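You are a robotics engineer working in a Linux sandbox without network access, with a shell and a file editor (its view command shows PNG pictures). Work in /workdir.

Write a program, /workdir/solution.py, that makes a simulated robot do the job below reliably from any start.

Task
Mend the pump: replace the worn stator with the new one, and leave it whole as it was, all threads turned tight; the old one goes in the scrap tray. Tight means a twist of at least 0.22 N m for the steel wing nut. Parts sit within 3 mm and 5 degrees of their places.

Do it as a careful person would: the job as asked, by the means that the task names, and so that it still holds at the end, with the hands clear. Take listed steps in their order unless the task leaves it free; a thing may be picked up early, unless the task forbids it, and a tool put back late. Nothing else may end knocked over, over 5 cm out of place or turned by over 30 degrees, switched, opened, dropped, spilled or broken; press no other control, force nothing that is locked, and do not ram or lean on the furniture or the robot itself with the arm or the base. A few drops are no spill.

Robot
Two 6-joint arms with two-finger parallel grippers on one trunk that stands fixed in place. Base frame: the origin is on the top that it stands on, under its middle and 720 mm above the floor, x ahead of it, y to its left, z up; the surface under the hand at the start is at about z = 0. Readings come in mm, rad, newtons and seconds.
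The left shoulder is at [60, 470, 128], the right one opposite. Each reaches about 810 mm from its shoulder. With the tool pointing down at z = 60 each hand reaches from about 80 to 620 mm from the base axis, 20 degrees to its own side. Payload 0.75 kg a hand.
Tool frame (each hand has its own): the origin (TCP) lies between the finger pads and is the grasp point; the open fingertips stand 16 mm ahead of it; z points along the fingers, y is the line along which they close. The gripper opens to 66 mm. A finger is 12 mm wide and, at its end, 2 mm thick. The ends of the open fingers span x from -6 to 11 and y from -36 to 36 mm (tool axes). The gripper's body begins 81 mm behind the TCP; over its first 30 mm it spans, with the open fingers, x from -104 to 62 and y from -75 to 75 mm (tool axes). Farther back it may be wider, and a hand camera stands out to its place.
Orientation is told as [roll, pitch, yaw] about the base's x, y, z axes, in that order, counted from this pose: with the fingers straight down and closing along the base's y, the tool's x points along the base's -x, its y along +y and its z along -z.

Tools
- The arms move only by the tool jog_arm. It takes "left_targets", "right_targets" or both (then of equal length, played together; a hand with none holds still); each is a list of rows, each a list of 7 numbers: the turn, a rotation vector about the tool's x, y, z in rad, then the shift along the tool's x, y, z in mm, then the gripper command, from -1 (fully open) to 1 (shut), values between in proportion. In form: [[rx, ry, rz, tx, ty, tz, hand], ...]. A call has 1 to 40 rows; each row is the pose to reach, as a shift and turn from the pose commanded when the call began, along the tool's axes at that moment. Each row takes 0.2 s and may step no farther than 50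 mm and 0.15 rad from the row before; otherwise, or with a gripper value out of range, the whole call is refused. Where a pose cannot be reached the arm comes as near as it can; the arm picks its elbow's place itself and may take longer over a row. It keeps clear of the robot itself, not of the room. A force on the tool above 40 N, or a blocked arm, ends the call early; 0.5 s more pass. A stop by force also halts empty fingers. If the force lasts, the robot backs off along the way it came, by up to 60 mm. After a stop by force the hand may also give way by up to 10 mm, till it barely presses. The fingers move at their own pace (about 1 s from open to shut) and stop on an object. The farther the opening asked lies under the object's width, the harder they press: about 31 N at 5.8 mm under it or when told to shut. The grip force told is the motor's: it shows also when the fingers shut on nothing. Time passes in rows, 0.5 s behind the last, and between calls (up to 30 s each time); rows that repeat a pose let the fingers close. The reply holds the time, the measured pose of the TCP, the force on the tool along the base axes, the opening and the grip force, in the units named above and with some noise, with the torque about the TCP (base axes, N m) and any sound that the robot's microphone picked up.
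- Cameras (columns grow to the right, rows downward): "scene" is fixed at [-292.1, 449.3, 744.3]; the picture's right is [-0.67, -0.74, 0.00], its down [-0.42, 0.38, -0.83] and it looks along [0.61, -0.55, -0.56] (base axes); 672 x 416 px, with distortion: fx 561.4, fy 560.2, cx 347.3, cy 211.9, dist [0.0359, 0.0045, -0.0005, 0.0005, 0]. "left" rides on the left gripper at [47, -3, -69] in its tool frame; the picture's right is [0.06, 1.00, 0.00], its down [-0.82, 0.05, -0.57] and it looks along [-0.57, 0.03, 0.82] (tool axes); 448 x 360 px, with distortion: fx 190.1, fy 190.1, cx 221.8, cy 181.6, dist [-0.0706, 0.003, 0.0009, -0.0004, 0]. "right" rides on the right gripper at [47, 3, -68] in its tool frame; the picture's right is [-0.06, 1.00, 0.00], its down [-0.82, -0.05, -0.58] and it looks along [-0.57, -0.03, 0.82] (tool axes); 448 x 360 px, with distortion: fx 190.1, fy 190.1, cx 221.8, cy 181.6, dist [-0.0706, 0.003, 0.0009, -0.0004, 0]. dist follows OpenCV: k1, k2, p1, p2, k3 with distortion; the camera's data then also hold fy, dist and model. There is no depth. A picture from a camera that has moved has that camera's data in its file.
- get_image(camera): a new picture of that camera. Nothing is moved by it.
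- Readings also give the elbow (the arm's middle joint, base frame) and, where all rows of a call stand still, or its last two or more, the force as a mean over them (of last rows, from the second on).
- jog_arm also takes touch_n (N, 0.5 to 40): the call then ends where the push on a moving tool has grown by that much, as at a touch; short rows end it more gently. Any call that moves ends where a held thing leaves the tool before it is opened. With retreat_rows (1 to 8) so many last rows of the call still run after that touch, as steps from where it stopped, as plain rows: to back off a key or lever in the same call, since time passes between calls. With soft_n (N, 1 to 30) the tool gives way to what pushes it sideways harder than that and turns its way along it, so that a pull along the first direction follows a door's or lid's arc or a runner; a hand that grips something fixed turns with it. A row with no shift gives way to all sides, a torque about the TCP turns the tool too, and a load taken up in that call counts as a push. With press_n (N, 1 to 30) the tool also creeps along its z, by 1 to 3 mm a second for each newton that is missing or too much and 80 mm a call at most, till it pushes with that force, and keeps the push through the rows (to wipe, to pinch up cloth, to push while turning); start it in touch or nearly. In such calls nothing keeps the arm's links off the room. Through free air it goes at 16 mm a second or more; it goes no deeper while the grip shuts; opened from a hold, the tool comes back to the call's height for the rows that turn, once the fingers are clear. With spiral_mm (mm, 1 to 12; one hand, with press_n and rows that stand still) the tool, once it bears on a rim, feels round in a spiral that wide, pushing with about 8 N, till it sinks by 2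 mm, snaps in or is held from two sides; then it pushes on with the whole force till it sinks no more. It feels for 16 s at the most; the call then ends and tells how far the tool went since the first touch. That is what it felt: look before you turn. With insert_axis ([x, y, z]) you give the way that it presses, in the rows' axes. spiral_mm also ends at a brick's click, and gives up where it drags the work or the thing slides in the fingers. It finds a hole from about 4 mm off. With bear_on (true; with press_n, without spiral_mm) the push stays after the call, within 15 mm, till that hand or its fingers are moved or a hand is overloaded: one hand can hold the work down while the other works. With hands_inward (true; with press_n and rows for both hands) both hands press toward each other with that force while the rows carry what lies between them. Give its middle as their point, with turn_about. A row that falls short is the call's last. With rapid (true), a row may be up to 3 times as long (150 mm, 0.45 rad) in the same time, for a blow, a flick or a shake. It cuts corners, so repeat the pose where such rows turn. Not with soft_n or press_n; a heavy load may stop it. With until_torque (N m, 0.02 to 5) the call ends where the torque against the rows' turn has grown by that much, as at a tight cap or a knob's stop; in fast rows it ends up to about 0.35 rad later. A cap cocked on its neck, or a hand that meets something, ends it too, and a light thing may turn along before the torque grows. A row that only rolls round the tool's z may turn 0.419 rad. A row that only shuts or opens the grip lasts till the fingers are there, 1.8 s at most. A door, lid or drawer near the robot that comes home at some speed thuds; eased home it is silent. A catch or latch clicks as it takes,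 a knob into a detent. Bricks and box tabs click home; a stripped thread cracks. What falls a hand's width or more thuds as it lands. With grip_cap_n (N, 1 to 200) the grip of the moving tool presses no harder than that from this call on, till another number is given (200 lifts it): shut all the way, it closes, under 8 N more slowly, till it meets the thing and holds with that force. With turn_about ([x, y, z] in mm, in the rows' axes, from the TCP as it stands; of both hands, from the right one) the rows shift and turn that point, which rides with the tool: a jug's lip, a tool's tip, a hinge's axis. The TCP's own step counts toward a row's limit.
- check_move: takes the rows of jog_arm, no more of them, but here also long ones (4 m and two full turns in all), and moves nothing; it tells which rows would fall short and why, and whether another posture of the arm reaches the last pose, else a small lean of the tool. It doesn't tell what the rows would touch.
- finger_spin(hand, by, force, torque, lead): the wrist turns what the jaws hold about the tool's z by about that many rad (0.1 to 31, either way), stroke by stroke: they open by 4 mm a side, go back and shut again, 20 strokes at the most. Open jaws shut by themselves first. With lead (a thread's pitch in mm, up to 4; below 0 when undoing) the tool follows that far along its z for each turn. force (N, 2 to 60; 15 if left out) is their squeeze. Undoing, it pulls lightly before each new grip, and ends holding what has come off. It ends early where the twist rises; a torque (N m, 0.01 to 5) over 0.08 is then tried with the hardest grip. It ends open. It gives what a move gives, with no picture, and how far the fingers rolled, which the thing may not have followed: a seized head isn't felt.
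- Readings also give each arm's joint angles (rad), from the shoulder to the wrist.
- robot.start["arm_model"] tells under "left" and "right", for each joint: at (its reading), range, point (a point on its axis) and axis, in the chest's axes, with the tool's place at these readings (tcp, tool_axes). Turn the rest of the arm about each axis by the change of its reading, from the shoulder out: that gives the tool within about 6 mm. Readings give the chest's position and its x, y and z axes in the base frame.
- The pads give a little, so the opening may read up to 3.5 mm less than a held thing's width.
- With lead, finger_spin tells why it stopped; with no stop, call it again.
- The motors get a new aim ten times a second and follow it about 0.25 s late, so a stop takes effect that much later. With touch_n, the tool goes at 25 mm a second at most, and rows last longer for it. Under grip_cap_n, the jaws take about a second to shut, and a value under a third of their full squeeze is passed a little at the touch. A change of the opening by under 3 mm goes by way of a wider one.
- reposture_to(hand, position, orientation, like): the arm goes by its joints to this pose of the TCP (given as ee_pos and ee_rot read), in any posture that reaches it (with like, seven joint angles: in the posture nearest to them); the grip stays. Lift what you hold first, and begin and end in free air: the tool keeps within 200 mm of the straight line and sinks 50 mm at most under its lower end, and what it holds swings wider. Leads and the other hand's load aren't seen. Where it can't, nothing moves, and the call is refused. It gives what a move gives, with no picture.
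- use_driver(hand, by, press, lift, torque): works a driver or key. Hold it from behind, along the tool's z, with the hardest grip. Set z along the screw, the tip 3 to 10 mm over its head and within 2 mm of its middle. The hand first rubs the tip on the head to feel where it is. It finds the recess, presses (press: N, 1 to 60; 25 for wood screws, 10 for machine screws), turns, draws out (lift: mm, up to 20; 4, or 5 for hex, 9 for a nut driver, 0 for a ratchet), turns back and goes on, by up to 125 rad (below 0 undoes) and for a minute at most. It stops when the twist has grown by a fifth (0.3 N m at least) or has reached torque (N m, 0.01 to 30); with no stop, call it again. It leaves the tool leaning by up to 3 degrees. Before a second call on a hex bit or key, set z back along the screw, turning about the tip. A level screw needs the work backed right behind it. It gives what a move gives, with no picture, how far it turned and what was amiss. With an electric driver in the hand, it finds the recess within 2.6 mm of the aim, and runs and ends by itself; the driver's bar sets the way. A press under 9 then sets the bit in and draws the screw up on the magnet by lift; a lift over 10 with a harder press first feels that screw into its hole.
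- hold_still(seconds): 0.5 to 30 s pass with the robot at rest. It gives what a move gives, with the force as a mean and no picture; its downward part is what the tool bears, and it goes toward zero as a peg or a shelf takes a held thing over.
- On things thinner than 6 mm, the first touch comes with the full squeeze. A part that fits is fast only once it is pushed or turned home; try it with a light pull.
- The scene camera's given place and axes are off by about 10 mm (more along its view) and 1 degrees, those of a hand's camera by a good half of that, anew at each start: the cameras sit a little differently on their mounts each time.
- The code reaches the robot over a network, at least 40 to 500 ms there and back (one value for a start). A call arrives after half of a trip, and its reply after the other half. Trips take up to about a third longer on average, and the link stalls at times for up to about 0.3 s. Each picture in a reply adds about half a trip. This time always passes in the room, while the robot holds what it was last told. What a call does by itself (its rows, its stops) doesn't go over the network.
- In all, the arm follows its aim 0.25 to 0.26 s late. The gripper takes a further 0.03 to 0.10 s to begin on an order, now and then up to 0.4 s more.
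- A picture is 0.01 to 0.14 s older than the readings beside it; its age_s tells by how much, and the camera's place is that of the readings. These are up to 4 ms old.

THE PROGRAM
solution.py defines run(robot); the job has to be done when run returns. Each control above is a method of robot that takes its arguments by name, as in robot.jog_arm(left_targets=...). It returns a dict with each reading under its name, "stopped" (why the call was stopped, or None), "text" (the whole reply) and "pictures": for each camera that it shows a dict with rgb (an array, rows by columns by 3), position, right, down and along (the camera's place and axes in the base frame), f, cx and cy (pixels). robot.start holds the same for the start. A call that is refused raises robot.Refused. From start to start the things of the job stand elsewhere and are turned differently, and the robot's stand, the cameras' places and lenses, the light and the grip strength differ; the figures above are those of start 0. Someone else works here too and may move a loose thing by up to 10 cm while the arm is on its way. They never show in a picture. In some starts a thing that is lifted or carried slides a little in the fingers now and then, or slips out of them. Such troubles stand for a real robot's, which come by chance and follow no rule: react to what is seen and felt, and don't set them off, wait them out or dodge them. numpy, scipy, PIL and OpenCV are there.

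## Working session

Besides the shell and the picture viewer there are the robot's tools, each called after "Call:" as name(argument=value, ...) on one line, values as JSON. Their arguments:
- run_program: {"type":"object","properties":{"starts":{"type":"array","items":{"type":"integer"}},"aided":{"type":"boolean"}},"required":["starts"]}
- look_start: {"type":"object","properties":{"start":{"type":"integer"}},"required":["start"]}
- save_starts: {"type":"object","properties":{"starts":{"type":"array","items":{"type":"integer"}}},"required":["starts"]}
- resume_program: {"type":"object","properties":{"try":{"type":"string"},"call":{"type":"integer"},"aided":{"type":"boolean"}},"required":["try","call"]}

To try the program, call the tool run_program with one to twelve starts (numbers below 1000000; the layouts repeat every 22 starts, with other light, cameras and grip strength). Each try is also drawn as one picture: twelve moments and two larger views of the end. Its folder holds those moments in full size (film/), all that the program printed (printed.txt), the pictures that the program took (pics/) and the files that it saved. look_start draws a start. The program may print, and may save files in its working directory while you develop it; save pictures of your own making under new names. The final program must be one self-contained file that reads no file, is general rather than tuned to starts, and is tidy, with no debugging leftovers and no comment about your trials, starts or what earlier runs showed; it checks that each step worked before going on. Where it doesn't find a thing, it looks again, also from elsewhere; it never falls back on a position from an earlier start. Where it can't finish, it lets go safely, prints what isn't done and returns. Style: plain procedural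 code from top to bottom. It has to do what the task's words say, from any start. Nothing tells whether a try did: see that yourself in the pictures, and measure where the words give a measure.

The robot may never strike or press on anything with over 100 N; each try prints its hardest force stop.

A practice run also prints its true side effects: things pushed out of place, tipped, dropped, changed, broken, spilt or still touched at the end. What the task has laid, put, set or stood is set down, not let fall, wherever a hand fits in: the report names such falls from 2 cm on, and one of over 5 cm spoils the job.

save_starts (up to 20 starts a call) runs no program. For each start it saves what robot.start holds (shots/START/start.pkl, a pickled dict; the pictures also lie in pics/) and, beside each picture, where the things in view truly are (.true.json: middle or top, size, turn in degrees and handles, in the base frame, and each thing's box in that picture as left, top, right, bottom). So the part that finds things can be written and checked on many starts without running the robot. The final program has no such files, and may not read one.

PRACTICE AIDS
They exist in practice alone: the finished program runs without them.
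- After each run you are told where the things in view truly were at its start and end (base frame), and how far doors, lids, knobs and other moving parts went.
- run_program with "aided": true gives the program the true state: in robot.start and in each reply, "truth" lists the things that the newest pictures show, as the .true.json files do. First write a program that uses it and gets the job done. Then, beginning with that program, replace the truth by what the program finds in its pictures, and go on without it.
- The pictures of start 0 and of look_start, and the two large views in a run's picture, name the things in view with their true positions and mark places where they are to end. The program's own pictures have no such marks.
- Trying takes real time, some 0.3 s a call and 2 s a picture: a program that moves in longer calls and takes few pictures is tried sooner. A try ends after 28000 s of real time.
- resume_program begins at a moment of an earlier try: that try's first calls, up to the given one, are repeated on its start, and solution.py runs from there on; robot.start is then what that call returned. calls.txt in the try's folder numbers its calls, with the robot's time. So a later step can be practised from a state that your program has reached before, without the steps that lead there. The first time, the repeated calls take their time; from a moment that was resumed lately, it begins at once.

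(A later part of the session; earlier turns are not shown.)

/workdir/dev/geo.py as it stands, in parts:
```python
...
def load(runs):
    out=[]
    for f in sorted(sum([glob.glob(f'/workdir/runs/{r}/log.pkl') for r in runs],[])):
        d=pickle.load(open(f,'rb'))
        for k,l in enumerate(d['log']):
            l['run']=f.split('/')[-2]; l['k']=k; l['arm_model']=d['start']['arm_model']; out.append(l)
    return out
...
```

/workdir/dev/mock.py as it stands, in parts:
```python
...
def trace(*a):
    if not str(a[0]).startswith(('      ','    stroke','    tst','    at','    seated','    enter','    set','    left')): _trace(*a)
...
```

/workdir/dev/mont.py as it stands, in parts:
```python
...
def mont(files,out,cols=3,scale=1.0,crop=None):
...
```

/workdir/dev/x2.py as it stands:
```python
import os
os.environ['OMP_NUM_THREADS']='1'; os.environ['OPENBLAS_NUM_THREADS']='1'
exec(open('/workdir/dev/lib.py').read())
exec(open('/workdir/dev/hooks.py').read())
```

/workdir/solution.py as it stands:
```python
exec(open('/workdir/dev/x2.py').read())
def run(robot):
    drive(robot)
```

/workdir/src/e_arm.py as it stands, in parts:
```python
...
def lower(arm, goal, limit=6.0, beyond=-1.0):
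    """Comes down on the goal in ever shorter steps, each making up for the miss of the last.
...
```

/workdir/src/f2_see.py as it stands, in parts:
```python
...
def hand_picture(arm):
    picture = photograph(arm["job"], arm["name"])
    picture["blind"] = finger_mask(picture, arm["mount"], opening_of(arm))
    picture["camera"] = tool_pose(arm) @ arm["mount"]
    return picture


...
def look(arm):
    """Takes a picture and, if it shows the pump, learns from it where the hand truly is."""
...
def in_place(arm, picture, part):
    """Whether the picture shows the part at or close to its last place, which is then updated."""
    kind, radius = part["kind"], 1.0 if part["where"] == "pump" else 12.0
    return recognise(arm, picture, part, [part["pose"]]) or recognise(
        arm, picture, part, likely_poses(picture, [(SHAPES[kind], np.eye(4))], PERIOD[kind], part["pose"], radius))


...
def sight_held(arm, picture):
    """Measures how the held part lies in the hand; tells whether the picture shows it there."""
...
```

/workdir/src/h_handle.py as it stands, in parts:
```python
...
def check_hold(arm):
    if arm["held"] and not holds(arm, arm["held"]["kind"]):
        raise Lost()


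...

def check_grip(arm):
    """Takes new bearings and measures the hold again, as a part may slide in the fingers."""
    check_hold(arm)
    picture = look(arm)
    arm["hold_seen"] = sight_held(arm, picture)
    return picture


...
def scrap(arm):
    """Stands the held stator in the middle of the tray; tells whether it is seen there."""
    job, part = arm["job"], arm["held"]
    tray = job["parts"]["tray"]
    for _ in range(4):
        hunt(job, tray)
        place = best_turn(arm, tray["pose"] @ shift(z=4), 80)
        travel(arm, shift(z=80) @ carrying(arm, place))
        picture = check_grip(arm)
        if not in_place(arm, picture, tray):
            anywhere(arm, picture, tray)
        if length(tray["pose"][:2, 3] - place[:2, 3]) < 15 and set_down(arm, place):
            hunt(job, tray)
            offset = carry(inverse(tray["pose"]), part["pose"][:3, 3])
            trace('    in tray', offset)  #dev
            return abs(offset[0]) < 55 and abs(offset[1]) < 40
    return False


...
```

```bash
cd /workdir; awk '/STEP 10/,0' runs/023_start0/printed.txt | grep -v "^      lower\|    look\|colour\|travel\|arrived" | sed 's/stopped in row \([0-9]*\).*measured one/STOP\1/' | cut -c1-200 | head -90; echo; awk '/STEP 9/,0' runs/023_start5/printed.txt | grep -v "^      lower\|    look\|colour\|travel\|arrived" | sed 's/stopped in row \([0-9]*\).*measured one/STOP\1/' | cut -c1-200 | head -120
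```

```text
STEP 10 transfer left wing nut time 705.90
    recognise left wing nut 1 0.79 [152.7 122.5 -0.2] -29.04
    recognise left wing nut 1 0.75 [152.9 122.9 -0.3] -29.11
    at grip -0.59 -0.27 -0.64 T[154, 117] foot 0 yaw -120 tilt 0
    held left wing nut False 0.79 [-0.1 0.2 21.8] [0.3 -0.8 -0.4] at [152.2 123.3 29.5]
    held left wing nut False 0.76 [-0.4 0.1 22.2] [0.3 -0.1 0.3] at [272.3 63.5 183.7]
    held left wing nut False 0.76 [-0.4 0.0 22.2] [0.2 0.1 -0.2] at [275.6 66.3 161.2]
    enter [0.0 0.0] 147.11 [1.4 -0.4] T[277, 62] foot 147 yaw -12 tilt 0
      tug 4 0.00 3.40 15.00
      tug 7 -0.00 1.70 15.00
      tug 10 -0.04 -3.00 15.00
      tug 13 -0.05 -4.70 15.00
      tug 16 0.04 -7.60 15.10
      tug 19 0.03 -9.90 15.10
    tstroke 146.16 2.70 147.99 15.10 [2.8 -1.2 0.2] 0.05 None [-0.4 0.5 -1.5 -8.4 -3.5 1.6] T[277, 62] foot 146 yaw -36 tilt 0
    tstroke 145.54 2.70 148.25 13.60 [5.0 -3.0 -0.1] 0.05 None [0.0 0.6 -1.7 -9.5 -2.7 1.7] T[277, 62] foot 146 yaw 167 tilt 0
    tstroke 144.91 2.70 146.55 37.00 [2.9 -2.0 -0.7] 0.05 None [-0.6 0.6 -1.1 -8.4 -3.8 3.2] T[277, 62] foot 145 yaw 52 tilt 0
    tstroke 144.29 2.70 147.23 7.60 [11.1 -14.6 -2.6] 0.13 None [1.4 1.6 -2.2 -15.9 1.1 3.3] T[277, 62] foot 145 yaw -40 tilt 0
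    tstroke 143.66 2.70 147.25 14.30 [5.2 -5.4 -0.5] 0.09 None [0.0 0.8 -1.8 -10.7 -2.0 2.8] T[277, 62] foot 144 yaw 145 tilt 0
    tstroke 143.04 2.70 145.52 37.10 [2.1 -2.5 0.2] 0.06 None [-0.9 0.5 -1.3 -8.1 -4.2 3.7] T[277, 62] foot 144 yaw 47 tilt 0
    tstroke 142.41 2.70 145.10 13.70 [6.3 -6.9 -3.7] 0.06 None [0.3 0.8 -2.1 -11.3 -2.1 4.3] T[277, 62] foot 144 yaw -51 tilt 0
    tstroke 141.79 2.70 145.83 14.60 [5.3 -5.0 0.5] 0.06 None [-0.1 0.7 -1.5 -9.9 -2.7 3.4] T[277, 62] foot 143 yaw 139 tilt 0
    tstroke 141.16 2.70 144.26 36.90 [3.7 -3.2 -0.7] 0.06 None [-0.6 0.7 -1.6 -9.0 -3.4 3.9] T[277, 62] foot 143 yaw 50 tilt 0
    tstroke 140.54 2.70 144.11 13.90 [3.5 -2.6 -0.5] 0.05 None [-0.3 0.5 -1.5 -9.0 -3.1 3.7] T[277, 62] foot 142 yaw -57 tilt 0
    tstroke 140.40 0.25 144.02 13.90 [2.2 1.1 0.2] 0.03 None [-1.0 0.2 -1.7 -7.7 -5.1 3.4] T[277, 62] foot 142 yaw -97 tilt 0
    recognise left wing nut 1 0.48 [275.0 65.3 140.4] 40.43
    recognise left wing nut 3 0.75 [274.9 65.3 140.5] -6.73
    left [274.9 65.3 140.5] -6.73 [-1.0 -0.3 0.1 0.1 -0.1 7.2] T[277, 62] foot 142 yaw -97 tilt 0
STEP 11 tighten_in_turn  time 831.90
    recognise left wing nut 1 0.69 [274.9 65.3 140.7] -5.89
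    recognise left wing nut 1 0.71 [274.9 65.3 140.8] -6.91
    at grip 1.08 -0.58 0.28 T[277, 62] foot 142 yaw -97 tilt 0
    tstroke 140.35 2.70 144.23 14.80 [-3.0 7.9 8.3] 0.08 None [-0.2 0.1 -0.7 0.3 -2.8 -5.8] T[277, 62] foot 142 yaw 145 tilt 0
    tstroke 139.73 2.68 139.52 13.90 [1.3 -2.1 -0.6] 0.22 None [0.3 0.5 -0.9 -3.5 -0.3 -1.8] T[277, 62] foot 141 yaw -12 tilt 0
    tstroke 139.11 2.66 139.46 13.90 [-0.7 3.9 0.2] 0.19 None [-0.1 0.2 -1.1 -1.7 -1.4 -0.6] T[277, 62] foot 141 yaw 171 tilt 0
    tstroke 138.49 2.64 140.77 13.90 [0.3 -1.3 -0.2] 0.07 None [-0.1 0.2 -0.8 -2.5 -1.2 -0.8] T[277, 62] foot 140 yaw -8 tilt 0
    tstroke 138.17 1.13 140.42 14.00 [0.8 2.0 1.0] -0.04 STOP22 [0.0 0.0 0.0 0.0 0.0 0.0] T[277, 62] foot 140 yaw -100 tilt 0
    tight 1.13 -0.04 14.00 [0.8 2.0 1.0] [0.0 0.0 0.0 0.0 0.0 0.0] T[277, 62] foot 140 yaw -100 tilt 0
    tight 1.17 0.28 14.00 [-0.5 -0.4 2.0] [0.1 0.0 -1.3 0.0 0.0 0.0] T[277, 62] foot 140 yaw -101 tilt 0
    tight 1.20 0.32 14.00 [-1.0 1.0 0.1] [0.1 0.1 -1.1 0.0 0.0 -0.1] T[277, 62] foot 140 yaw -103 tilt 0
    tight 1.24 0.35 14.00 [-0.6 0.7 0.7] [0.1 0.1 -1.4 0.0 0.0 0.0] T[277, 62] foot 140 yaw -104 tilt 0
    tight 1.27 0.34 14.00 [0.3 -1.2 0.2] [0.0 0.0 -1.2 0.0 0.0 0.0] T[277, 62] foot 140 yaw -106 tilt 0
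    tight 1.31 0.36 14.00 [-0.1 -0.9 4.8] [0.0 0.0 -1.4 0.0 0.0 0.0] T[277, 62] foot 140 yaw -108 tilt 0
    tstroke 138.11 1.62 140.43 14.20 [0.6 1.3 0.0] 0.17 STOP5 [0.0 0.0 0.0 0.0 0.0 0.0] T[277, 62] foot 140 yaw -126 tilt 0
    tight 1.62 0.17 14.20 [0.6 1.3 0.0] [0.0 0.0 0.0 0.0 0.0 0.0] T[277, 62] foot 140 yaw -126 tilt 0
    tight 1.65 0.48 14.10 [-0.5 0.4 -0.5] [0.0 0.2 -1.5 0.0 0.0 0.0] T[277, 62] foot 140 yaw -126 tilt 0
    turned 13.35
    recognise left wing nut 1 0.84 [274.7 65.4 138.2] -35.70
    left [274.7 65.4 138.2] -35.70 [-1.1 -0.5 0.1 1.2 -0.1 11.5] T[277, 62] foot 140 yaw -126 tilt 0
    recognise right wing nut 1 0.80 [275.6 -58.6 140.3] 164.99
    recognise right wing nut 1 0.80 [275.7 -58.6 140.3] 165.08
    at grip -0.29 0.91 0.58 T[277, -62] foot 140 yaw 74 tilt 0
    tstroke 140.12 0.48 144.27 13.60 [0.2 0.5 1.1] -0.07 STOP11 [0.0 0.0 0.0 0.0 0.0 0.0] T[277, -62] foot 140 yaw 56 tilt 0
    tight 0.48 -0.07 13.60 [0.2 0.5 1.1] [0.0 0.0 0.0 0.0 0.0 0.0] T[277, -62] foot 140 yaw 56 tilt 0
    tight 0.51 0.14 13.60 [-0.1 0.1 1.8] [-0.0 -0.0 -1.3 0.0 0.0 0.0] T[277, -62] foot 140 yaw 56 tilt 0
    tight 0.55 0.23 13.70 [0.1 0.5 0.6] [0.0 0.0 -1.1 0.0 0.0 0.0] T[277, -62] foot 140 yaw 55 tilt 0
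    tight 0.58 0.26 13.70 [1.3 0.6 1.4] [0.0 0.0 -1.3 -0.1 -0.1 0.0] T[277, -62] foot 140 yaw 54 tilt 0
    tight 0.62 0.30 13.80 [0.2 1.2 1.8] [-0.0 0.1 -1.1 -0.1 -0.1 0.0] T[277, -62] foot 140 yaw 52 tilt 0
    tight 0.65 0.16 13.80 [-0.1 1.0 2.4] [0.0 0.1 -1.2 -0.1 -0.1 0.0] T[277, -62] foot 140 yaw 51 tilt 0
    tstroke 139.92 1.68 144.46 13.90 [-0.4 -0.2 1.6] 0.15 STOP14 [0.0 0.0 0.0 0.0 0.0 0.0] T[277, -62] foot 140 yaw -8 tilt 0
    tight 1.68 0.15 13.90 [-0.4 -0.2 1.6] [0.0 0.0 0.0 0.0 0.0 0.0] T[277, -62] foot 140 yaw -8 tilt 0
    tight 1.72 0.48 13.90 [0.1 -0.2 4.8] [0.1 0.1 -1.0 -0.1 0.1 0.0] T[277, -62] foot 140 yaw -8 tilt 0
    turned 1.72
    recognise right wing nut 1 0.80 [275.7 -58.5 140.0] 81.48
    left [275.7 -58.5 140.0] 81.48 [0.9 -0.6 0.5 1.4 1.3 6.4] T[277, -62] foot 140 yaw -9 tilt 0
    recognise left wing nut 1 0.85 [274.8 65.4 138.3] -34.72
    recognise left wing nut 1 0.82 [274.8 65.3 138.4] -34.56
    at grip -0.54 0.13 -1.16 T[277, 62] foot 140 yaw -125 tilt 0
    tstroke 138.34 1.60 140.70 13.90 [0.0 0.3 -0.1] 0.05 STOP8 [0.0 0.0 0.0 0.0 0.0 0.0] T[277, 62] foot 140 yaw -126 tilt 0
    tight 1.60 0.05 13.90 [0.0 0.3 -0.1] [0.0 0.0 0.0 0.0 0.0 0.0] T[277, 62] foot 140 yaw -126 tilt 0
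    tight 1.64 0.46 14.00 [-1.2 0.6 -0.1] [0.0 -0.0 -1.3 0.1 0.0 0.0] T[277, 62] foot 140 yaw -126 tilt 0
    turned 0.48
    recognise left wing nut 1 0.82 [274.7 65.3 138.4] -35.27
    left [274.7 65.3 138.4] -35.27 [-1.1 -0.5 -0.2 0.7 0.5 9.1] T[277, 62] foot 140 yaw -126 tilt 0
The pump is mended.

STEP 9 transfer right wing nut time 668.70
    recognise right wing nut 1 0.78 [163.4 -121.2 0.2] -150.70
    recognise right wing nut 1 0.73 [163.3 -121.2 0.2] -150.73
    at grip 0.23 0.46 -0.24 T[168, -120] foot 0 yaw -60 tilt 0
    held right wing nut False 0.78 [0.2 -0.1 21.2] [-0.1 0.0 -0.0] at [164.2 -121.5 30.0]
    held right wing nut False 0.81 [-0.0 -0.1 21.4] [-0.4 0.1 0.1] at [270.6 -66.7 184.2]
    held right wing nut False 0.77 [-0.0 -0.1 21.4] [-0.4 0.2 0.2] at [273.4 -65.4 162.1]
    enter [0.0 0.0] 146.12 [0.3 -1.4] T[277, -62] foot 147 yaw -66 tilt 0
      tug 4 0.00 3.30 14.60
      tug 7 0.00 -0.70 14.60
      tug 10 0.01 -3.80 14.60
      tug 13 0.12 -5.50 14.60
      tug 16 0.13 -9.10 14.60
    tstroke 146.18 2.70 147.02 14.60 [1.0 0.7 -0.4] 0.06 None [-0.0 -0.1 -0.8 -2.3 0.8 0.4] T[277, -62] foot 146 yaw -85 tilt 0
    tstroke 145.55 2.70 147.32 14.60 [2.1 2.7 0.3] 0.04 None [-0.1 0.2 -0.8 -2.3 -0.4 1.1] T[277, -62] foot 146 yaw 98 tilt 0
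    tstroke 144.93 2.70 147.53 14.50 [1.0 0.4 -0.5] 0.07 None [0.1 0.1 -0.7 -2.4 0.1 1.3] T[277, -62] foot 145 yaw -79 tilt 0
    tstroke 144.30 2.70 147.23 14.30 [2.3 2.4 0.8] 0.03 None [0.2 0.2 -0.7 -2.4 0.8 1.5] T[277, -62] foot 144 yaw 109 tilt 0
    tstroke 143.68 2.70 147.22 13.90 [2.7 2.3 -0.2] 0.06 None [-0.1 -0.1 -0.9 -2.1 -0.2 1.3] T[277, -62] foot 144 yaw -66 tilt 0
    tstroke 143.05 2.70 146.83 13.90 [0.1 -0.4 -0.3] 0.09 None [0.4 -0.1 -0.4 -2.2 1.2 1.0] T[277, -62] foot 143 yaw 116 tilt 0
    tstroke 142.43 2.70 145.83 13.90 [0.0 0.5 -0.1] 0.04 None [0.3 0.0 -0.3 -2.4 1.3 1.2] T[277, -62] foot 142 yaw -64 tilt 0
    tstroke 141.80 2.70 145.43 13.90 [0.6 0.5 0.3] 0.06 None [0.3 0.0 -0.7 -2.3 1.2 1.0] T[277, -62] foot 142 yaw 117 tilt 0
    tstroke 141.18 2.70 145.04 13.90 [0.7 0.1 1.2] 0.05 None [0.4 0.0 -0.8 -2.3 1.3 0.7] T[277, -62] foot 141 yaw -63 tilt 0
    tstroke 140.55 2.70 144.34 14.00 [-0.5 -1.0 2.0] 0.05 None [0.4 0.0 -0.6 -2.3 1.5 0.6] T[277, -62] foot 141 yaw 117 tilt 0
    tstroke 140.40 0.32 143.41 13.90 [1.3 0.1 -0.5] 0.05 None [0.1 -0.0 -0.7 -2.5 0.8 1.0] T[277, -62] foot 140 yaw 73 tilt 0
    recognise right wing nut 1 0.74 [272.8 -65.3 140.4] 161.74
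    left [272.8 -65.3 140.4] 161.74 [0.9 -0.6 0.1 -1.4 1.3 6.9] T[277, -62] foot 140 yaw 72 tilt 0
STEP 10 transfer left wing nut time 801.50
    recognise left wing nut 1 0.84 [384.7 115.2 0.0] 29.37
    recognise left wing nut 1 0.88 [384.5 115.2 0.0] 29.40
    at grip -1.00 -0.53 -0.13 T[386, 120] foot 0 yaw -60 tilt 0
    held left wing nut False 0.89 [-0.6 -0.2 20.8] [-0.1 0.5 0.0] at [384.7 114.7 32.3]
    held left wing nut False 0.87 [-0.8 -0.2 21.1] [-0.2 0.4 0.0] at [276.3 56.8 178.1]
    held left wing nut False 0.84 [-0.6 -0.2 21.0] [-0.0 0.5 0.0] at [274.3 58.4 162.6]
    enter [0.0 0.0] 148.02 [0.2 0.5] T[277, 62] foot 147 yaw -11 tilt 0
      tug 4 -0.02 0.40 15.00
      tug 7 0.10 -2.70 15.00
      tug 10 0.13 -6.70 15.00
      tug 13 0.14 -8.70 15.00
    tstroke 146.15 2.70 145.90 15.00 [2.3 -4.9 0.6] 0.05 None [0.3 0.3 -0.9 -1.1 2.4 0.6] T[277, 62] foot 146 yaw -37 tilt 0
    tstroke 145.53 2.70 145.53 13.80 [6.5 -10.7 -1.1] 0.09 None [1.0 0.5 -1.0 -3.8 4.4 2.2] T[277, 62] foot 145 yaw 145 tilt 0
    tstroke 144.90 2.70 145.70 13.60 [5.4 -10.0 -2.5] 0.10 None [0.8 0.6 -0.6 -3.7 4.6 3.1] T[277, 62] foot 145 yaw -33 tilt 0
    tstroke 144.28 2.70 145.83 14.70 [3.3 -7.3 -3.3] 0.08 None [0.5 0.3 -0.6 -2.6 3.6 4.0] T[277, 62] foot 144 yaw 150 tilt 0
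    tstroke 143.65 2.70 147.33 13.90 [5.2 -10.2 -1.8] 0.09 None [0.6 0.4 -0.6 -3.3 4.0 3.1] T[277, 62] foot 144 yaw -25 tilt 0
    tstroke 143.03 2.70 146.82 13.90 [3.6 -9.1 -0.7] 0.07 None [0.4 0.3 -0.9 -2.4 3.3 2.9] T[277, 62] foot 143 yaw 162 tilt 0
    tstroke 142.40 2.70 146.34 13.90 [3.2 -8.5 0.3] 0.06 None [0.3 0.2 -1.1 -1.9 2.8 2.6] T[277, 62] foot 142 yaw -16 tilt 0
    tstroke 141.78 2.70 145.42 13.90 [2.2 -5.9 -0.5] 0.08 None [-0.0 0.2 -1.0 -1.2 2.4 2.6] T[277, 62] foot 142 yaw 165 tilt 0
    tstroke 141.15 2.70 144.64 13.90 [2.9 -6.6 0.1] 0.07 None [0.3 0.2 -0.7 -1.6 2.8 2.7] T[277, 62] foot 141 yaw -14 tilt 0
    tstroke 140.53 2.70 144.30 13.90 [3.4 -7.5 -0.2] 0.06 None [0.3 0.4 -0.8 -2.0 3.3 2.4] T[277, 62] foot 141 yaw 166 tilt 0
    tstroke 140.40 0.21 144.52 13.90 [1.4 -1.9 0.5] 0.08 None [-0.4 0.1 -0.7 0.1 0.6 2.1] T[277, 62] foot 140 yaw 129 tilt 0
    recognise left wing nut 1 0.79 [274.6 58.6 140.4] 37.98
    left [274.6 58.6 140.4] 37.98 [-1.3 -0.4 -0.3 -0.1 -0.6 7.5] T[277, 62] foot 140 yaw 129 tilt 0
STEP 11 tighten_in_turn  time 945.80
    recognise left wing nut 1 0.77 [274.7 58.5 140.4] 37.56
    recognise left wing nut 1 0.79 [274.7 58.5 140.4] 37.52
    at grip 0.80 1.09 -1.80 T[277, 62] foot 140 yaw 129 tilt 0
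    tstroke 139.85 2.70 141.07 14.90 [-1.9 2.9 6.4] 0.08 None [0.0 -0.0 -0.6 1.7 0.4 -4.3] T[277, 62] foot 140 yaw -37 tilt 0
    tstroke 139.57 0.97 139.99 13.50 [-0.6 1.1 2.5] -0.08 STOP19 [0.0 0.0 0.0 0.0 0.0 0.0] T[277, 62] foot 140 yaw -94 tilt 0
    tight 0.97 -0.08 13.50 [-0.6 1.1 2.5] [0.0 0.0 0.0 0.0 0.0 0.0] T[277, 62] foot 140 yaw -94 tilt 0
    tight 1.00 0.22 13.50 [-0.3 1.0 -2.7] [0.2 0.0 -1.2 0.0 0.1 0.0] T[277, 62] foot 140 yaw -95 tilt 0
    tight 1.04 0.24 13.60 [0.9 1.6 -1.6] [0.1 -0.0 -1.3 0.0 0.1 0.0] T[277, 62] foot 140 yaw -97 tilt 0
    tight 1.07 0.29 13.60 [-0.1 0.4 -1.5] [0.2 -0.0 -1.4 0.0 0.1 0.0] T[277, 62] foot 140 yaw -98 tilt 0
    tight 1.11 0.30 13.60 [-0.9 0.9 -2.2] [0.2 0.0 -1.7 0.0 0.2 0.0] T[277, 62] foot 140 yaw -100 tilt 0
    tight 1.14 0.34 13.90 [-1.0 1.1 -0.3] [0.2 -0.2 -1.6 0.0 0.2 0.1] T[277, 62] foot 140 yaw -101 tilt 0
    tstroke 139.51 1.46 139.89 14.00 [-0.6 -1.1 -5.0] 0.23 STOP5 [0.0 0.0 0.0 0.0 0.0 0.0] T[277, 62] foot 140 yaw -120 tilt 0
    tight 1.46 0.23 14.00 [-0.6 -1.1 -5.0] [0.0 0.0 0.0 0.0 0.0 0.0] T[277, 62] foot 140 yaw -120 tilt 0
    tight 1.49 0.38 14.00 [-0.3 1.4 3.3] [0.1 0.0 -1.2 0.1 0.0 0.0] T[277, 62] foot 140 yaw -120 tilt 0
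    tight 1.53 0.43 14.20 [-1.9 -0.2 -3.7] [0.1 -0.1 -1.4 0.1 0.0 0.1] T[277, 62] foot 140 yaw -121 tilt 0
    tight 1.56 0.48 14.20 [-2.1 0.6 -2.4] [0.0 -0.2 -1.1 0.2 0.1 0.1] T[277, 62] foot 140 yaw -123 tilt 0
    turned 4.61
    recognise left wing nut 1 0.83 [274.5 58.8 139.4] -34.38
    left [274.5 58.8 139.4] -34.38 [-1.1 -0.6 0.4 -0.1 -0.5 10.9] T[277, 62] foot 140 yaw -123 tilt 0
    recognise right wing nut 1 0.81 [272.8 -65.3 140.3] 162.96
    recognise right wing nut 1 0.84 [272.8 -65.3 140.2] 162.95
    at grip -0.44 0.09 -0.47 T[277, -62] foot 140 yaw 74 tilt 0
    tstroke 139.94 1.08 143.03 13.90 [0.3 -1.3 2.4] -0.07 STOP17 [0.0 0.0 0.0 0.0 0.0 0.0] T[277, -62] foot 140 yaw 30 tilt 0
    tight 1.08 -0.07 13.90 [0.3 -1.3 2.4] [0.0 0.0 0.0 0.0 0.0 0.0] T[277, -62] foot 140 yaw 30 tilt 0
    tight 1.12 0.25 13.80 [-0.2 -0.4 1.3] [0.0 0.0 -1.4 0.0 0.0 0.0] T[277, -62] foot 140 yaw 30 tilt 0
    tight 1.15 0.29 13.90 [-0.2 -0.3 0.3] [0.0 -0.0 -1.5 0.0 0.0 0.0] T[277, -62] foot 140 yaw 29 tilt 0
    tight 1.19 0.35 13.90 [1.4 0.2 -0.3] [0.0 0.1 -1.5 -0.1 0.0 0.0] T[277, -62] foot 140 yaw 27 tilt 0
    tight 1.22 0.30 14.00 [0.1 0.4 2.7] [0.1 0.1 -1.6 -0.1 0.0 0.0] T[277, -62] foot 140 yaw 26 tilt 0
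    tight 1.26 0.28 14.00 [1.0 0.5 2.7] [0.1 0.1 -1.2 -0.1 0.0 0.0] T[277, -62] foot 140 yaw 24 tilt 0
    tstroke 139.82 1.87 143.01 14.00 [-1.0 -2.0 -0.5] 0.07 STOP9 [0.0 0.0 0.0 0.0 0.0 0.0] T[277, -62] foot 140 yaw -13 tilt 0
    tight 1.87 0.07 14.00 [-1.0 -2.0 -0.5] [0.0 0.0 0.0 0.0 0.0 0.0] T[277, -62] foot 140 yaw -13 tilt 0
    tight 1.91 0.46 14.00 [0.0 0.4 -0.4] [0.0 -0.0 -1.7 0.0 0.0 0.0] T[277, -62] foot 140 yaw -13 tilt 0
    turned 1.76
    recognise right wing nut 1 0.79 [272.8 -65.8 139.8] 76.05
    left [272.8 -65.8 139.8] 76.05 [0.7 -0.6 -0.2 1.1 0.8 5.7] T[277, -62] foot 140 yaw -13 tilt 0
    recognise left wing nut 1 0.81 [274.6 58.7 139.5] -33.93
    recognise left wing nut 1 0.81 [274.7 58.7 139.5] -33.61
    at grip 0.73 0.08 0.34 T[277, 62] foot 140 yaw -123 tilt 0
    tstroke 139.43 1.48 143.07 14.00 [-0.1 1.5 4.8] -0.02 STOP7 [0.0 0.0 0.0 0.0 0.0 0.0] T[277, 62] foot 140 yaw -123 tilt 0
    tight 1.48 -0.02 14.00 [-0.1 1.5 4.8] [0.0 0.0 0.0 0.0 0.0 0.0] T[277, 62] foot 140 yaw -123 tilt 0
    tight 1.52 0.30 14.10 [-0.2 1.8 0.4] [0.1 -0.1 -1.1 0.0 0.0 0.0] T[277, 62] foot 140 yaw -123 tilt 0
    tight 1.55 0.25 14.10 [-0.1 1.1 3.0] [0.1 -0.1 -1.3 0.1 0.0 0.0] T[277, 62] foot 140 yaw -123 tilt 0
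    tight 1.59 0.29 14.40 [-1.2 1.0 0.5] [0.2 -0.2 -1.5 0.2 0.0 0.0] T[277, 62] foot 140 yaw -123 tilt 0
    tight 1.62 0.40 14.60 [-0.6 0.3 -0.5] [0.1 -0.2 -1.2 0.4 0.1 0.1] T[277, 62] foot 140 yaw -123 tilt 0
    tight 1.66 0.37 14.70 [-1.8 2.0 -0.8] [0.1 -0.2 -1.7 0.7 0.0 0.2] T[277, 62] foot 140 yaw -123 tilt 0
    tstroke 139.43 1.68 143.24 14.70 [0.4 0.1 6.2] 0.22 STOP3 [0.0 0.0 0.0 0.0 0.0 0.0] T[277, 62] foot 140 yaw -125 tilt 0
    tight 1.68 0.22 14.70 [0.4 0.1 6.2] [0.0 0.0 0.0 0.0 0.0 0.0] T[277, 62] foot 140 yaw -125 tilt 0
    tight 1.72 0.49 14.70 [-0.9 -0.9 0.7] [0.1 0.0 -1.4 0.1 0.0 0.0] T[277, 62] foot 140 yaw -125 tilt 0
    turned 0.45
    recognise left wing nut 1 0.64 [274.6 58.7 139.4] -46.52
    left [274.6 58.7 139.4] -46.52 [-1.0 -0.3 0.0 -0.1 -0.7 8.2] T[277, 62] foot 140 yaw -125 tilt 0
The pump is mended.
```

```bash
cd /workdir; sed -i "s/trace|keep_picture|truth|pickle/trace|keep_picture|truth_of|pickle/g" dev/build.py; python3 - <<'E'
p='src/h_handle.py'; s=open(p).read()
s=s.replace('''    """Takes new bearings and measures the hold again, as a part may slide in the fingers."""
    check_hold(arm)
    picture = look(arm)
    arm["hold_seen"] = sight_held(arm, picture)
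    return picture
''','''    """Takes new bearings and measures the hold again, as a part may slide in the fingers.
    Tells whether the part was seen there."""
    check_hold(arm)
    return sight_held(arm, look(arm))
''')
s=s.replace('''        picture = check_grip(arm)
        if not in_place(arm, picture, tray):''','''        check_grip(arm)
        picture = hand_picture(arm)
        if not in_place(arm, picture, tray):''')
s=s.replace('''        check_grip(arm)
        if not arm["hold_seen"]:
            break
''','''        if not check_grip(arm):
            break
''')
open(p,'w').write(s)
E
python3 dev/build.py solution.py; cp solution.py /tmp/built_v1.py; mkdir -p builds; cp solution.py builds/v1.py; cat >> dev/hooks.py <<'E'
_call=call
def call(job,tool,**a):
    r=_call(job,tool,**a)
    for l in r.get('text','').splitlines():
        if 'sound' in l.lower() or 'hear' in l.lower(): trace('!! SOUND',l[:200])
    if r.get('stopped') and 'torque grew' not in r['stopped']: trace('!! STOPPED',r['stopped'][:300])
    return r
E
python3 - <<'E'
import pickle
j=pickle.load(open('/workdir/runs/023_start0/state_5.pkl','rb'))
print(j['reply']['text'][:1500]); print(j['reply'].keys())
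E
```

```text
1817 lines; longest 120 ; over 110: 14
time_s: 384.6
left_ee_pos: [233.5, 304.8, 299.7]
left_ee_rot: [0.03, 0.026, -1.216]
left_contact_force: [0.0, 0.2, 0.4]
left_wrist_torque: [0.01, 0.0, -0.03]
left_opening: 31.9
left_grip_force: 0.0
left_joint angles: [0.792, -0.361, 0.0, 1.698, -0.038, 1.817, -0.436]
left_elbow: [24.1, 505.4, 431.8]
right_ee_pos: [89.7, -181.5, 47.5]
right_ee_rot: [-0.026, -0.016, 2.147]
right_contact_force: [0.2, -0.3, -2.0]
right_wrist_torque: [0.07, -0.01, -0.01]
right_opening: 65.7
right_grip_force: 0.1
right_joint angles: [1.475, -0.042, 0.0, 2.269, -0.014, 0.887, -0.663]
right_elbow: [64.6, -421.4, 428.1]
right joints allow a turn about the tool's z of: [3.665, -2.269]
chest position: [0.1, 0.1, 128.0]
chest axes: [[1.0, 0.0, 0.0], [0.0, 1.0, 0.0], [0.0, 0.0, 1.0]]
dict_keys(['stopped', 'text', 'time_s', 'left_ee_pos', 'left_ee_rot', 'left_contact_force', 'left_wrist_torque', 'left_opening', 'left_grip_force', 'left_joint angles', 'left_elbow', 'right_ee_pos', 'right_ee_rot', 'right_contact_force', 'right_wrist_torque', 'right_opening', 'right_grip_force', 'right_joint angles', 'right_elbow', "right joints allow a turn about the tool's z of", 'chest position', 'chest axes', 'truth'])
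```

Call:
run_program(starts=[101,102])

```text
start 101: the simulator could not run this start; take another

start 102: the simulator could not run this start; take another
```

```bash
cd /workdir; ls runs | tail -4; ls -la runs/024* 2>/dev/null | head -30; free -m; df -h /workdir /tmp | cat; ls shots
```

```text
023_start0
023_start5
024_start101
024_start102
runs/024_start101:
total 120
drwxr-xr-x  4 agent agent  4096 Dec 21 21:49 .
drwxr-xr-x 35 agent agent  4096 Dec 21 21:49 ..
drwxr-xr-x  2 agent agent 24576 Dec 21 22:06 .link
drwxr-xr-x  2 agent agent  4096 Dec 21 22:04 pics
-rw-r--r--  1 agent agent     0 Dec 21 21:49 printed.txt
-rw-r--r--  1 agent agent 78250 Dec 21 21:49 solution.py

runs/024_start102:
total 112
drwxr-xr-x  4 agent agent  4096 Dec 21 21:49 .
drwxr-xr-x 35 agent agent  4096 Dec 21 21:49 ..
drwxr-xr-x  2 agent agent 20480 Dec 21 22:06 .link
drwxr-xr-x  2 agent agent  4096 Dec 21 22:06 pics
-rw-r--r--  1 agent agent     0 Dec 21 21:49 printed.txt
-rw-r--r--  1 agent agent 78250 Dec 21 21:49 solution.py
               total        used        free      shared  buff/cache   available
Mem:            3987         293        3672          13         242        3693
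Swap:              0           0           0
Filesystem      Size  Used Avail Use% Mounted on
/dev/vda        252G  2.2G   79G   3% /
/dev/vda        252G  2.2G   79G   3% /
0
1
10
11
12
13
14
15
16
17
18
19
2
20
21
22
23
24
25
3
4
5
6
7
8
9
```

```bash
cd /workdir; for s in 101 102; do ls -la --time-style=full-iso runs/024_start$s/pics | tail -5; ls runs/024_start$s/pics | wc -l; ls -a runs/024_start$s/.link | wc -l; done; ps aux --sort=-rss | head -8 | cut -c1-200; dmesg 2>/dev/null | tail -5; uptime
```

```text
-rw-r--r-- 1 agent agent 178271 1970-01-01 00:00:00.000000000 +0000 452_right.png
-rw-r--r-- 1 agent agent    275 1970-01-01 00:00:00.000000000 +0000 454_right.json
-rw-r--r-- 1 agent agent 189451 1970-01-01 00:00:00.000000000 +0000 454_right.png
-rw-r--r-- 1 agent agent    275 1970-01-01 00:00:00.000000000 +0000 460_right.json
-rw-r--r-- 1 agent agent 193150 1970-01-01 00:00:00.000000000 +0000 460_right.png
138
898
-rw-r--r-- 1 agent agent 171925 1970-01-01 00:00:00.000000000 +0000 443_right.png
-rw-r--r-- 1 agent agent    277 1970-01-01 00:00:00.000000000 +0000 446_right.json
-rw-r--r-- 1 agent agent 185943 1970-01-01 00:00:00.000000000 +0000 446_right.png
-rw-r--r-- 1 agent agent    278 1970-01-01 00:00:00.000000000 +0000 454_right.json
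-rw-r--r-- 1 agent agent 185401 1970-01-01 00:00:00.000000000 +0000 454_right.png
138
820
USER       PID %CPU %MEM    VSZ   RSS TTY      STAT START   TIME COMMAND
root         1  0.4  0.3  67540 13332 ?        S<Ll 18:04   1:08 /process_api --firecracker-init --addr 0.0.0.0:2024 --max-ws-buffer-size 32768 --block-local-connections --log-vsock-port 5002 --contro
agent      446  0.0  0.1   6028  5032 ?        Ss   18:04   0:00 bash /dev/fd/3
agent     4350  0.0  0.1   7112  4216 ?        R    22:06   0:00 ps aux --sort=-rss
agent     4352  0.0  0.0   7696  3400 ?        S    22:06   0:00 cut -c1-200
agent     4335  0.0  0.0   6028  3344 ?        S    22:06   0:00 bash /dev/fd/3
agent     4351  0.0  0.0   7696  3176 ?        S    22:06   0:00 head -8
 22:07:00 up  4:02,  0 users,  load average: 0.12, 0.17, 0.12
```

```bash
cd /workdir; cat dev/mont.py; python3 - <<'E'
import sys,glob,cv2
sys.path.insert(0,'/workdir/dev')
from mont import mont
ims=[]
for s in (101,102):
    fs=sorted(glob.glob(f'/workdir/runs/024_start{s}/pics/*.png'))
    print([f.split('/')[-1][:-4] for f in fs])
    for f in fs[-6:]:
        im=cv2.imread(f); cv2.putText(im,f"{s} {f.split('/')[-1]}",(5,20),0,0.6,(0,255,255),2); ims.append(im)
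mont(ims,'/tmp/m.png',3,1.0)
E
```

```text
import sys,cv2,numpy as np,glob,os
def mont(files,out,cols=3,scale=1.0,crop=None):
    ims=[]
    for f in files:
        im=cv2.imread(f) if isinstance(f,str) else f
        if crop: im=im[crop[1]:crop[3],crop[0]:crop[2]]
        im=cv2.resize(im,None,fx=scale,fy=scale,interpolation=cv2.INTER_CUBIC if scale>=1 else cv2.INTER_AREA)
        if isinstance(f,str): cv2.putText(im,os.path.basename(f)[:-4],(3,14),0,0.5,(0,255,255),1)
        ims.append(im)
    h=max(i.shape[0] for i in ims); w=max(i.shape[1] for i in ims)
    rows=(len(ims)+cols-1)//cols
    M=np.zeros((rows*h,cols*w,3),np.uint8)
    for k,im in enumerate(ims):
        M[k//cols*h:k//cols*h+im.shape[0],k%cols*w:k%cols*w+im.shape[1]]=im
    cv2.imwrite(out,M)
if __name__=='__main__':
    mont(sys.argv[4:],sys.argv[1],int(sys.argv[2]),float(sys.argv[3]))
['000_left', '000_right', '000_scene', '002_left', '004_left', '007_right', '009_right', '013_left', '014_right', '015_scene', '020_right', '023_right', '025_right', '028_right', '032_left', '034_left', '037_left', '040_left', '043_left', '047_left', '093_left', '096_left', '108_left', '113_right', '118_right', '155_right', '159_right', '169_right', '173_right', '177_right', '192_right', '194_right', '209_right', '212_right', '225_right', '235_right', '238_right', '250_right', '253_right', '263_right', '281_right', '283_right', '285_right', '286_right', '302_right', '304_right', '308_left', '314_left', '324_left', '326_left', '336_left', '354_left', '358_right', '364_right', '372_right', '374_right', '381_right', '394_right', '397_right', '402_right', '411_right', '414_right', '419_right', '433_right', '436_right', '443_right', '452_right', '454_right', '460_right']
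['000_left', '000_right', '000_scene', '002_left', '004_left', '007_right', '009_right', '013_left', '014_right', '015_scene', '020_right', '023_right', '026_right', '028_right', '032_left', '035_left', '038_left', '040_left', '044_left', '048_left', '096_left', '099_left', '112_left', '117_right', '122_right', '158_right', '160_right', '173_right', '177_right', '188_right', '196_right', '198_right', '211_right', '214_right', '218_right', '229_right', '231_right', '243_right', '246_right', '254_right', '272_right', '274_right', '276_right', '277_right', '293_right', '295_right', '299_left', '305_left', '315_left', '317_left', '329_left', '347_left', '352_right', '358_right', '364_right', '366_right', '377_right', '388_right', '391_right', '397_right', '406_right', '408_right', '411_right', '425_right', '428_right', '435_right', '443_right', '446_right', '454_right']
```

View /tmp/m.png

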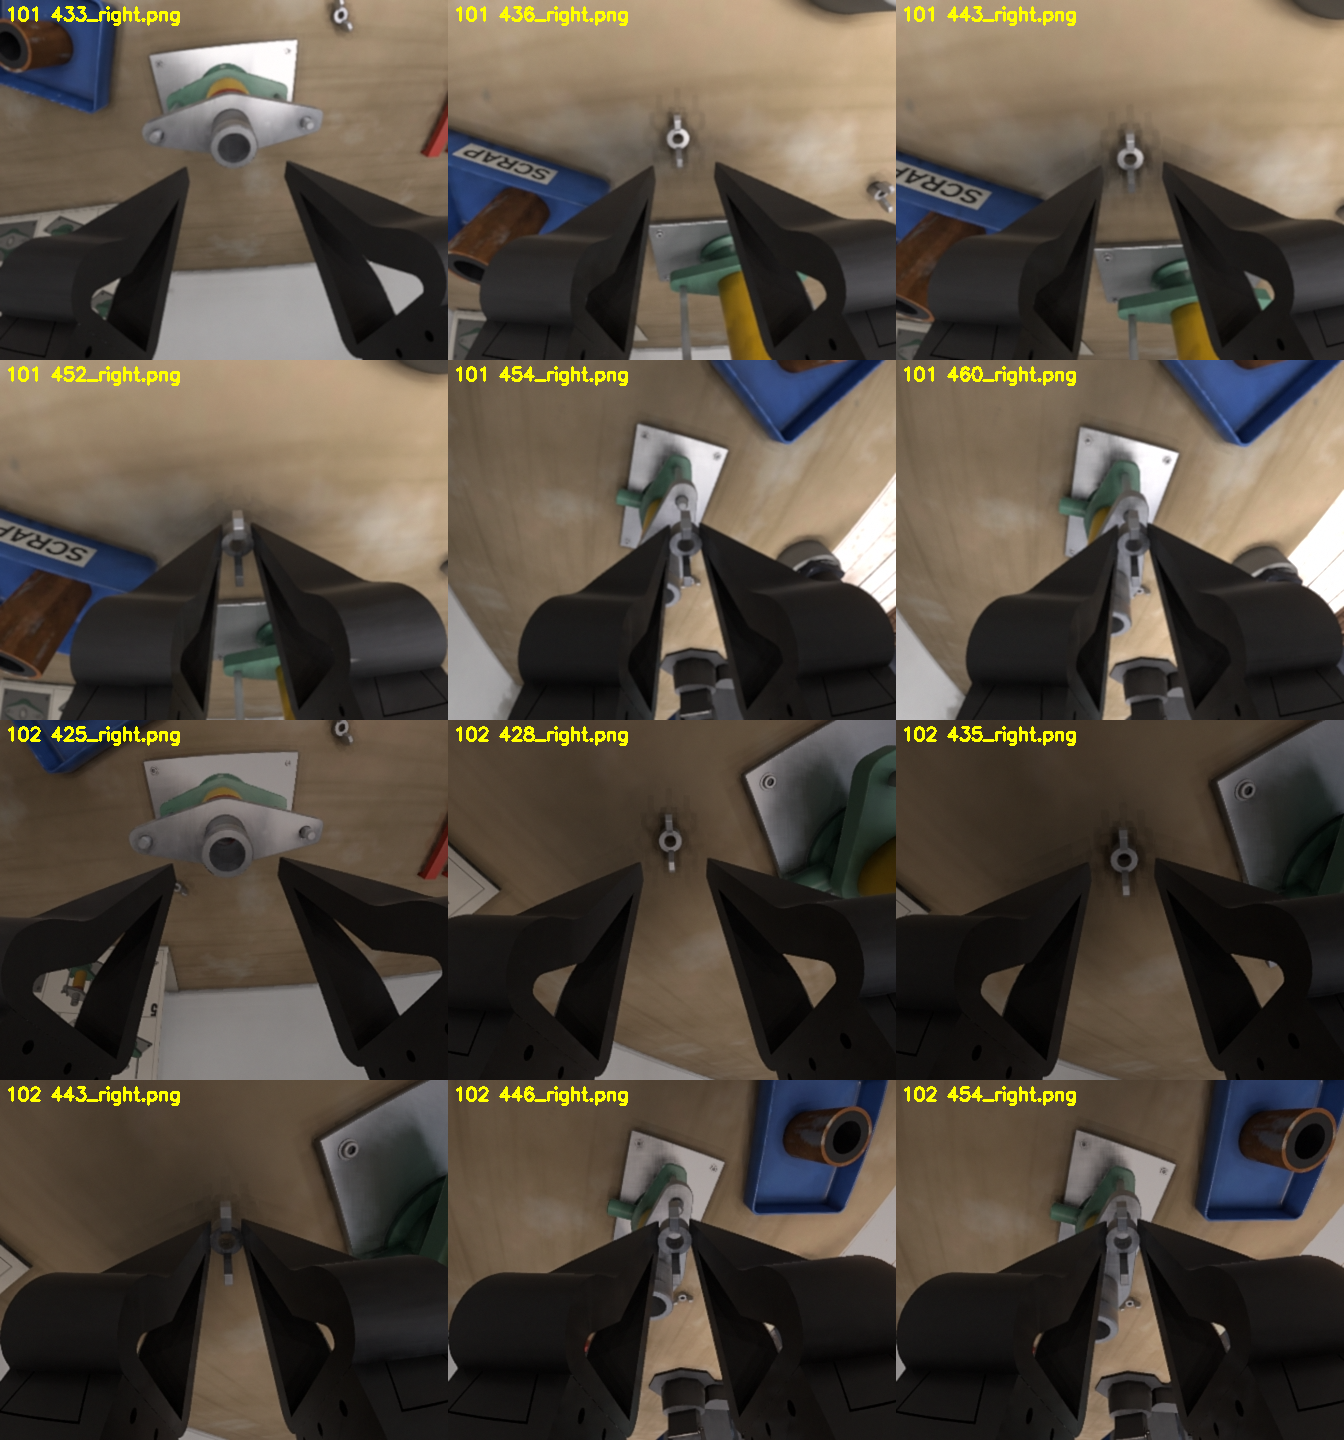

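Call:
run_program(starts=[103,104,105,106])

```text
start 103: the program ran to its end; ended at 1089 s after 675 calls; force stops 0; side effects: none; picture: runs/025_start103/film.png
truly, at the start (base frame, mm): new stator middle [286.0, 219.0, 36.0], turned -96.0 degrees; pump seal ring middle [277.0, 0.0, 122.0], turned -90.0 degrees; pump outlet flange middle [277.0, 0.0, 153.0], turned -90.0 degrees; steel wing nut middle [277.0, 62.0, 151.0], turned -90.0 degrees; steel wing nut middle [277.0, -62.0, 151.0], turned -90.0 degrees; worn stator middle [277.0, 0.0, 80.0], turned -90.0 degrees; scrap tray top [201.0, -197.0, 4.0], turned -102.0 degrees; scrap tray middle [201.0, -197.0, 20.0], turned -102.0 degrees; mould yoke middle [325.0, 369.0, 9.0], turned -90.0 degrees
truly, at the end (base frame, mm): new stator middle [277.0, -1.0, 80.0], turned -105.0 degrees; pump seal ring middle [278.0, -1.0, 122.0], turned -106.0 degrees; pump outlet flange middle [277.0, 0.0, 153.0], turned -90.0 degrees; steel wing nut middle [277.0, 62.0, 151.0], turned -127.0 degrees; steel wing nut middle [277.0, -62.0, 152.0], turned 7.0 degrees; worn stator middle [201.0, -196.0, 40.0], turned -87.0 degrees; scrap tray middle [201.0, -197.0, 20.0], turned -102.0 degrees; mould yoke middle [325.0, 369.0, 9.0], turned -90.0 degrees; mould yoke middle [325.0, 425.0, 9.0], turned -90.0 degrees; mould partition middle [242.0, 487.0, 29.0], turned -90.0 degrees; mould partition middle [328.0, 487.0, 29.0], turned -90.0 degrees; mould partition middle [242.0, 529.0, 29.0], turned -90.0 degrees; mould partition middle [328.0, 529.0, 29.0], turned -90.0 degrees; mould partition middle [328.0, 571.0, 29.0], turned -90.0 degrees; mould partition middle [328.0, 613.0, 29.0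], turned -90.0 degrees
The new stator has slipped from the fingers.
The pump is mended.

start 104: the program ran to its end; ended at 937 s after 592 calls; force stops 0; side effects: none; picture: runs/025_start104/film.png
truly, at the start (base frame, mm): new stator middle [337.0, 147.0, 36.0], turned -79.0 degrees; pump outlet flange middle [277.0, -50.0, 153.0], turned -90.0 degrees; steel wing nut middle [277.0, 12.0, 151.0], turned -90.0 degrees; steel wing nut middle [277.0, -112.0, 151.0], turned -90.0 degrees; worn stator middle [277.0, -50.0, 80.0], turned -90.0 degrees; scrap tray top [274.0, -278.0, 4.0], turned -95.0 degrees; mould partition middle [328.0, 479.0, 29.0], turned -90.0 degrees; mould partition middle [328.0, 437.0, 29.0], turned -90.0 degrees; mould partition middle [328.0, 521.0, 29.0], turned -90.0 degrees; mould partition middle [242.0, 479.0, 29.0], turned -90.0 degrees; mould partition middle [242.0, 437.0, 29.0], turned -90.0 degrees; mould partition middle [242.0, 521.0, 29.0], turned -90.0 degrees; mould partition middle [328.0, 563.0, 29.0], turned -90.0 degrees; mould partition middle [242.0, 563.0, 29.0], turned -90.0 degrees; mould yoke middle [325.0, 375.0, 9.0], turned -90.0 degrees; scrap tray middle [274.0, -278.0, 20.0], turned -95.0 degrees
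truly, at the end (base frame, mm): new stator middle [278.0, -51.0, 80.0], turned -93.0 degrees; pump seal ring middle [278.0, -51.0, 122.0], turned -75.0 degrees; pump outlet flange middle [277.0, -50.0, 153.0], turned -90.0 degrees; steel wing nut middle [277.0, 12.0, 151.0], turned -126.0 degrees; steel wing nut middle [277.0, -112.0, 152.0], turned -19.0 degrees; worn stator middle [275.0, -278.0, 40.0], turned -110.0 degrees; scrap tray top [274.0, -278.0, 4.0], turned -95.0 degrees; scrap tray middle [274.0, -278.0, 20.0], turned -95.0 degrees; mould yoke middle [325.0, 319.0, 9.0], turned -90.0 degrees; mould partition middle [242.0, 437.0, 29.0], turned -90.0 degrees; mould yoke middle [325.0, 375.0, 9.0], turned -90.0 degrees; mould partition middle [328.0, 437.0, 29.0], turned -90.0 degrees; mould partition middle [242.0, 479.0, 29.0], turned -90.0 degrees; mould partition middle [328.0, 479.0, 29.0], turned -90.0 degrees; mould partition middle [242.0, 521.0, 29.0], turned -90.0 degrees; mould partition middle [328.0, 521.0, 29.0], turned -90.0 degrees
The pump is mended.

start 105: the program ran to its end; ended at 950 s after 605 calls; force stops 0; side effects: none; picture: runs/025_start105/film.png
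truly, at the start (base frame, mm): new stator middle [202.0, 159.0, 36.0], turned -111.0 degrees; pump seal ring middle [277.0, -50.0, 122.0], turned -90.0 degrees; pump outlet flange middle [277.0, -50.0, 153.0], turned -90.0 degrees; steel wing nut middle [277.0, 12.0, 151.0], turned -90.0 degrees; steel wing nut middle [277.0, -112.0, 151.0], turned -90.0 degrees; worn stator middle [277.0, -50.0, 80.0], turned -90.0 degrees; scrap tray top [244.0, -314.0, 4.0], turned -56.0 degrees; mould partition middle [328.0, 479.0, 29.0], turned -90.0 degrees; mould partition middle [328.0, 437.0, 29.0], turned -90.0 degrees; mould partition middle [242.0, 479.0, 29.0], turned -90.0 degrees; mould partition middle [328.0, 521.0, 29.0], turned -90.0 degrees; mould partition middle [242.0, 437.0, 29.0], turned -90.0 degrees; mould partition middle [242.0, 521.0, 29.0], turned -90.0 degrees; mould partition middle [328.0, 563.0, 29.0], turned -90.0 degrees; mould partition middle [242.0, 563.0, 29.0], turned -90.0 degrees; mould yoke middle [325.0, 375.0, 9.0], turned -90.0 degrees
truly, at the end (base frame, mm): new stator middle [278.0, -51.0, 80.0], turned -112.0 degrees; pump seal ring middle [277.0, -50.0, 122.0], turned -90.0 degrees; pump outlet flange middle [277.0, -50.0, 153.0], turned -90.0 degrees; steel wing nut middle [277.0, 12.0, 151.0], turned -123.0 degrees; steel wing nut middle [277.0, -112.0, 152.0], turned -21.0 degrees; worn stator middle [245.0, -313.0, 40.0], turned -116.0 degrees; scrap tray top [244.0, -314.0, 4.0], turned -56.0 degrees; scrap tray middle [244.0, -314.0, 20.0], turned -56.0 degrees; mould partition middle [242.0, 437.0, 29.0], turned -90.0 degrees; mould yoke middle [325.0, 319.0, 9.0], turned -90.0 degrees; mould yoke middle [325.0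, 375.0, 9.0], turned -90.0 degrees; mould partition middle [328.0, 437.0, 29.0], turned -90.0 degrees; mould partition middle [242.0, 479.0, 29.0], turned -90.0 degrees; mould partition middle [328.0, 479.0, 29.0], turned -90.0 degrees; mould partition middle [242.0, 521.0, 29.0], turned -90.0 degrees; mould partition middle [328.0, 521.0, 29.0], turned -90.0 degrees
The pump is mended.

start 106: the program ran to its end; ended at 1063 s after 651 calls; force stops 0; side effects: none; picture: runs/025_start106/film.png
truly, at the start (base frame, mm): new stator middle [209.0, 222.0, 36.0], turned -101.0 degrees; pump seal ring middle [277.0, 0.0, 122.0], turned -90.0 degrees; pump outlet flange middle [277.0, 0.0, 153.0], turned -90.0 degrees; steel wing nut middle [277.0, 62.0, 151.0], turned -90.0 degrees; steel wing nut middle [277.0, -62.0, 151.0], turned -90.0 degrees; worn stator middle [277.0, 0.0, 80.0], turned -90.0 degrees; scrap tray top [314.0, -266.0, 4.0], turned -63.0 degrees; scrap tray middle [314.0, -266.0, 20.0], turned -63.0 degrees; mould yoke middle [325.0, 369.0, 9.0], turned -90.0 degrees; mould yoke middle [325.0, 425.0, 9.0], turned -90.0 degrees
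truly, at the end (base frame, mm): new stator middle [277.0, 1.0, 80.0], turned -102.0 degrees; pump seal ring middle [277.0, 0.0, 122.0], turned -103.0 degrees; pump outlet flange middle [277.0, 1.0, 153.0], turned -90.0 degrees; steel wing nut middle [277.0, 62.0, 151.0], turned -120.0 degrees; steel wing nut middle [277.0, -62.0, 152.0], turned -24.0 degrees; worn stator middle [311.0, -267.0, 40.0], turned -109.0 degrees; scrap tray top [314.0, -266.0, 4.0], turned -63.0 degrees; scrap tray middle [314.0, -266.0, 20.0], turned -63.0 degrees; mould yoke middle [325.0, 369.0, 9.0], turned -90.0 degrees; mould partition middle [242.0, 487.0, 29.0], turned -90.0 degrees; mould yoke middle [325.0, 425.0, 9.0], turned -90.0 degrees; mould partition middle [328.0, 487.0, 29.0], turned -90.0 degrees; mould partition middle [242.0, 529.0, 29.0], turned -90.0 degrees; mould partition middle [328.0, 529.0, 29.0], turned -90.0 degrees; mould partition middle [242.0, 571.0, 29.0], turned -90.0 degrees; mould partition middle [242.0, 613.0, 29.0], turned -90.0 degrees
The pump is mended.
```

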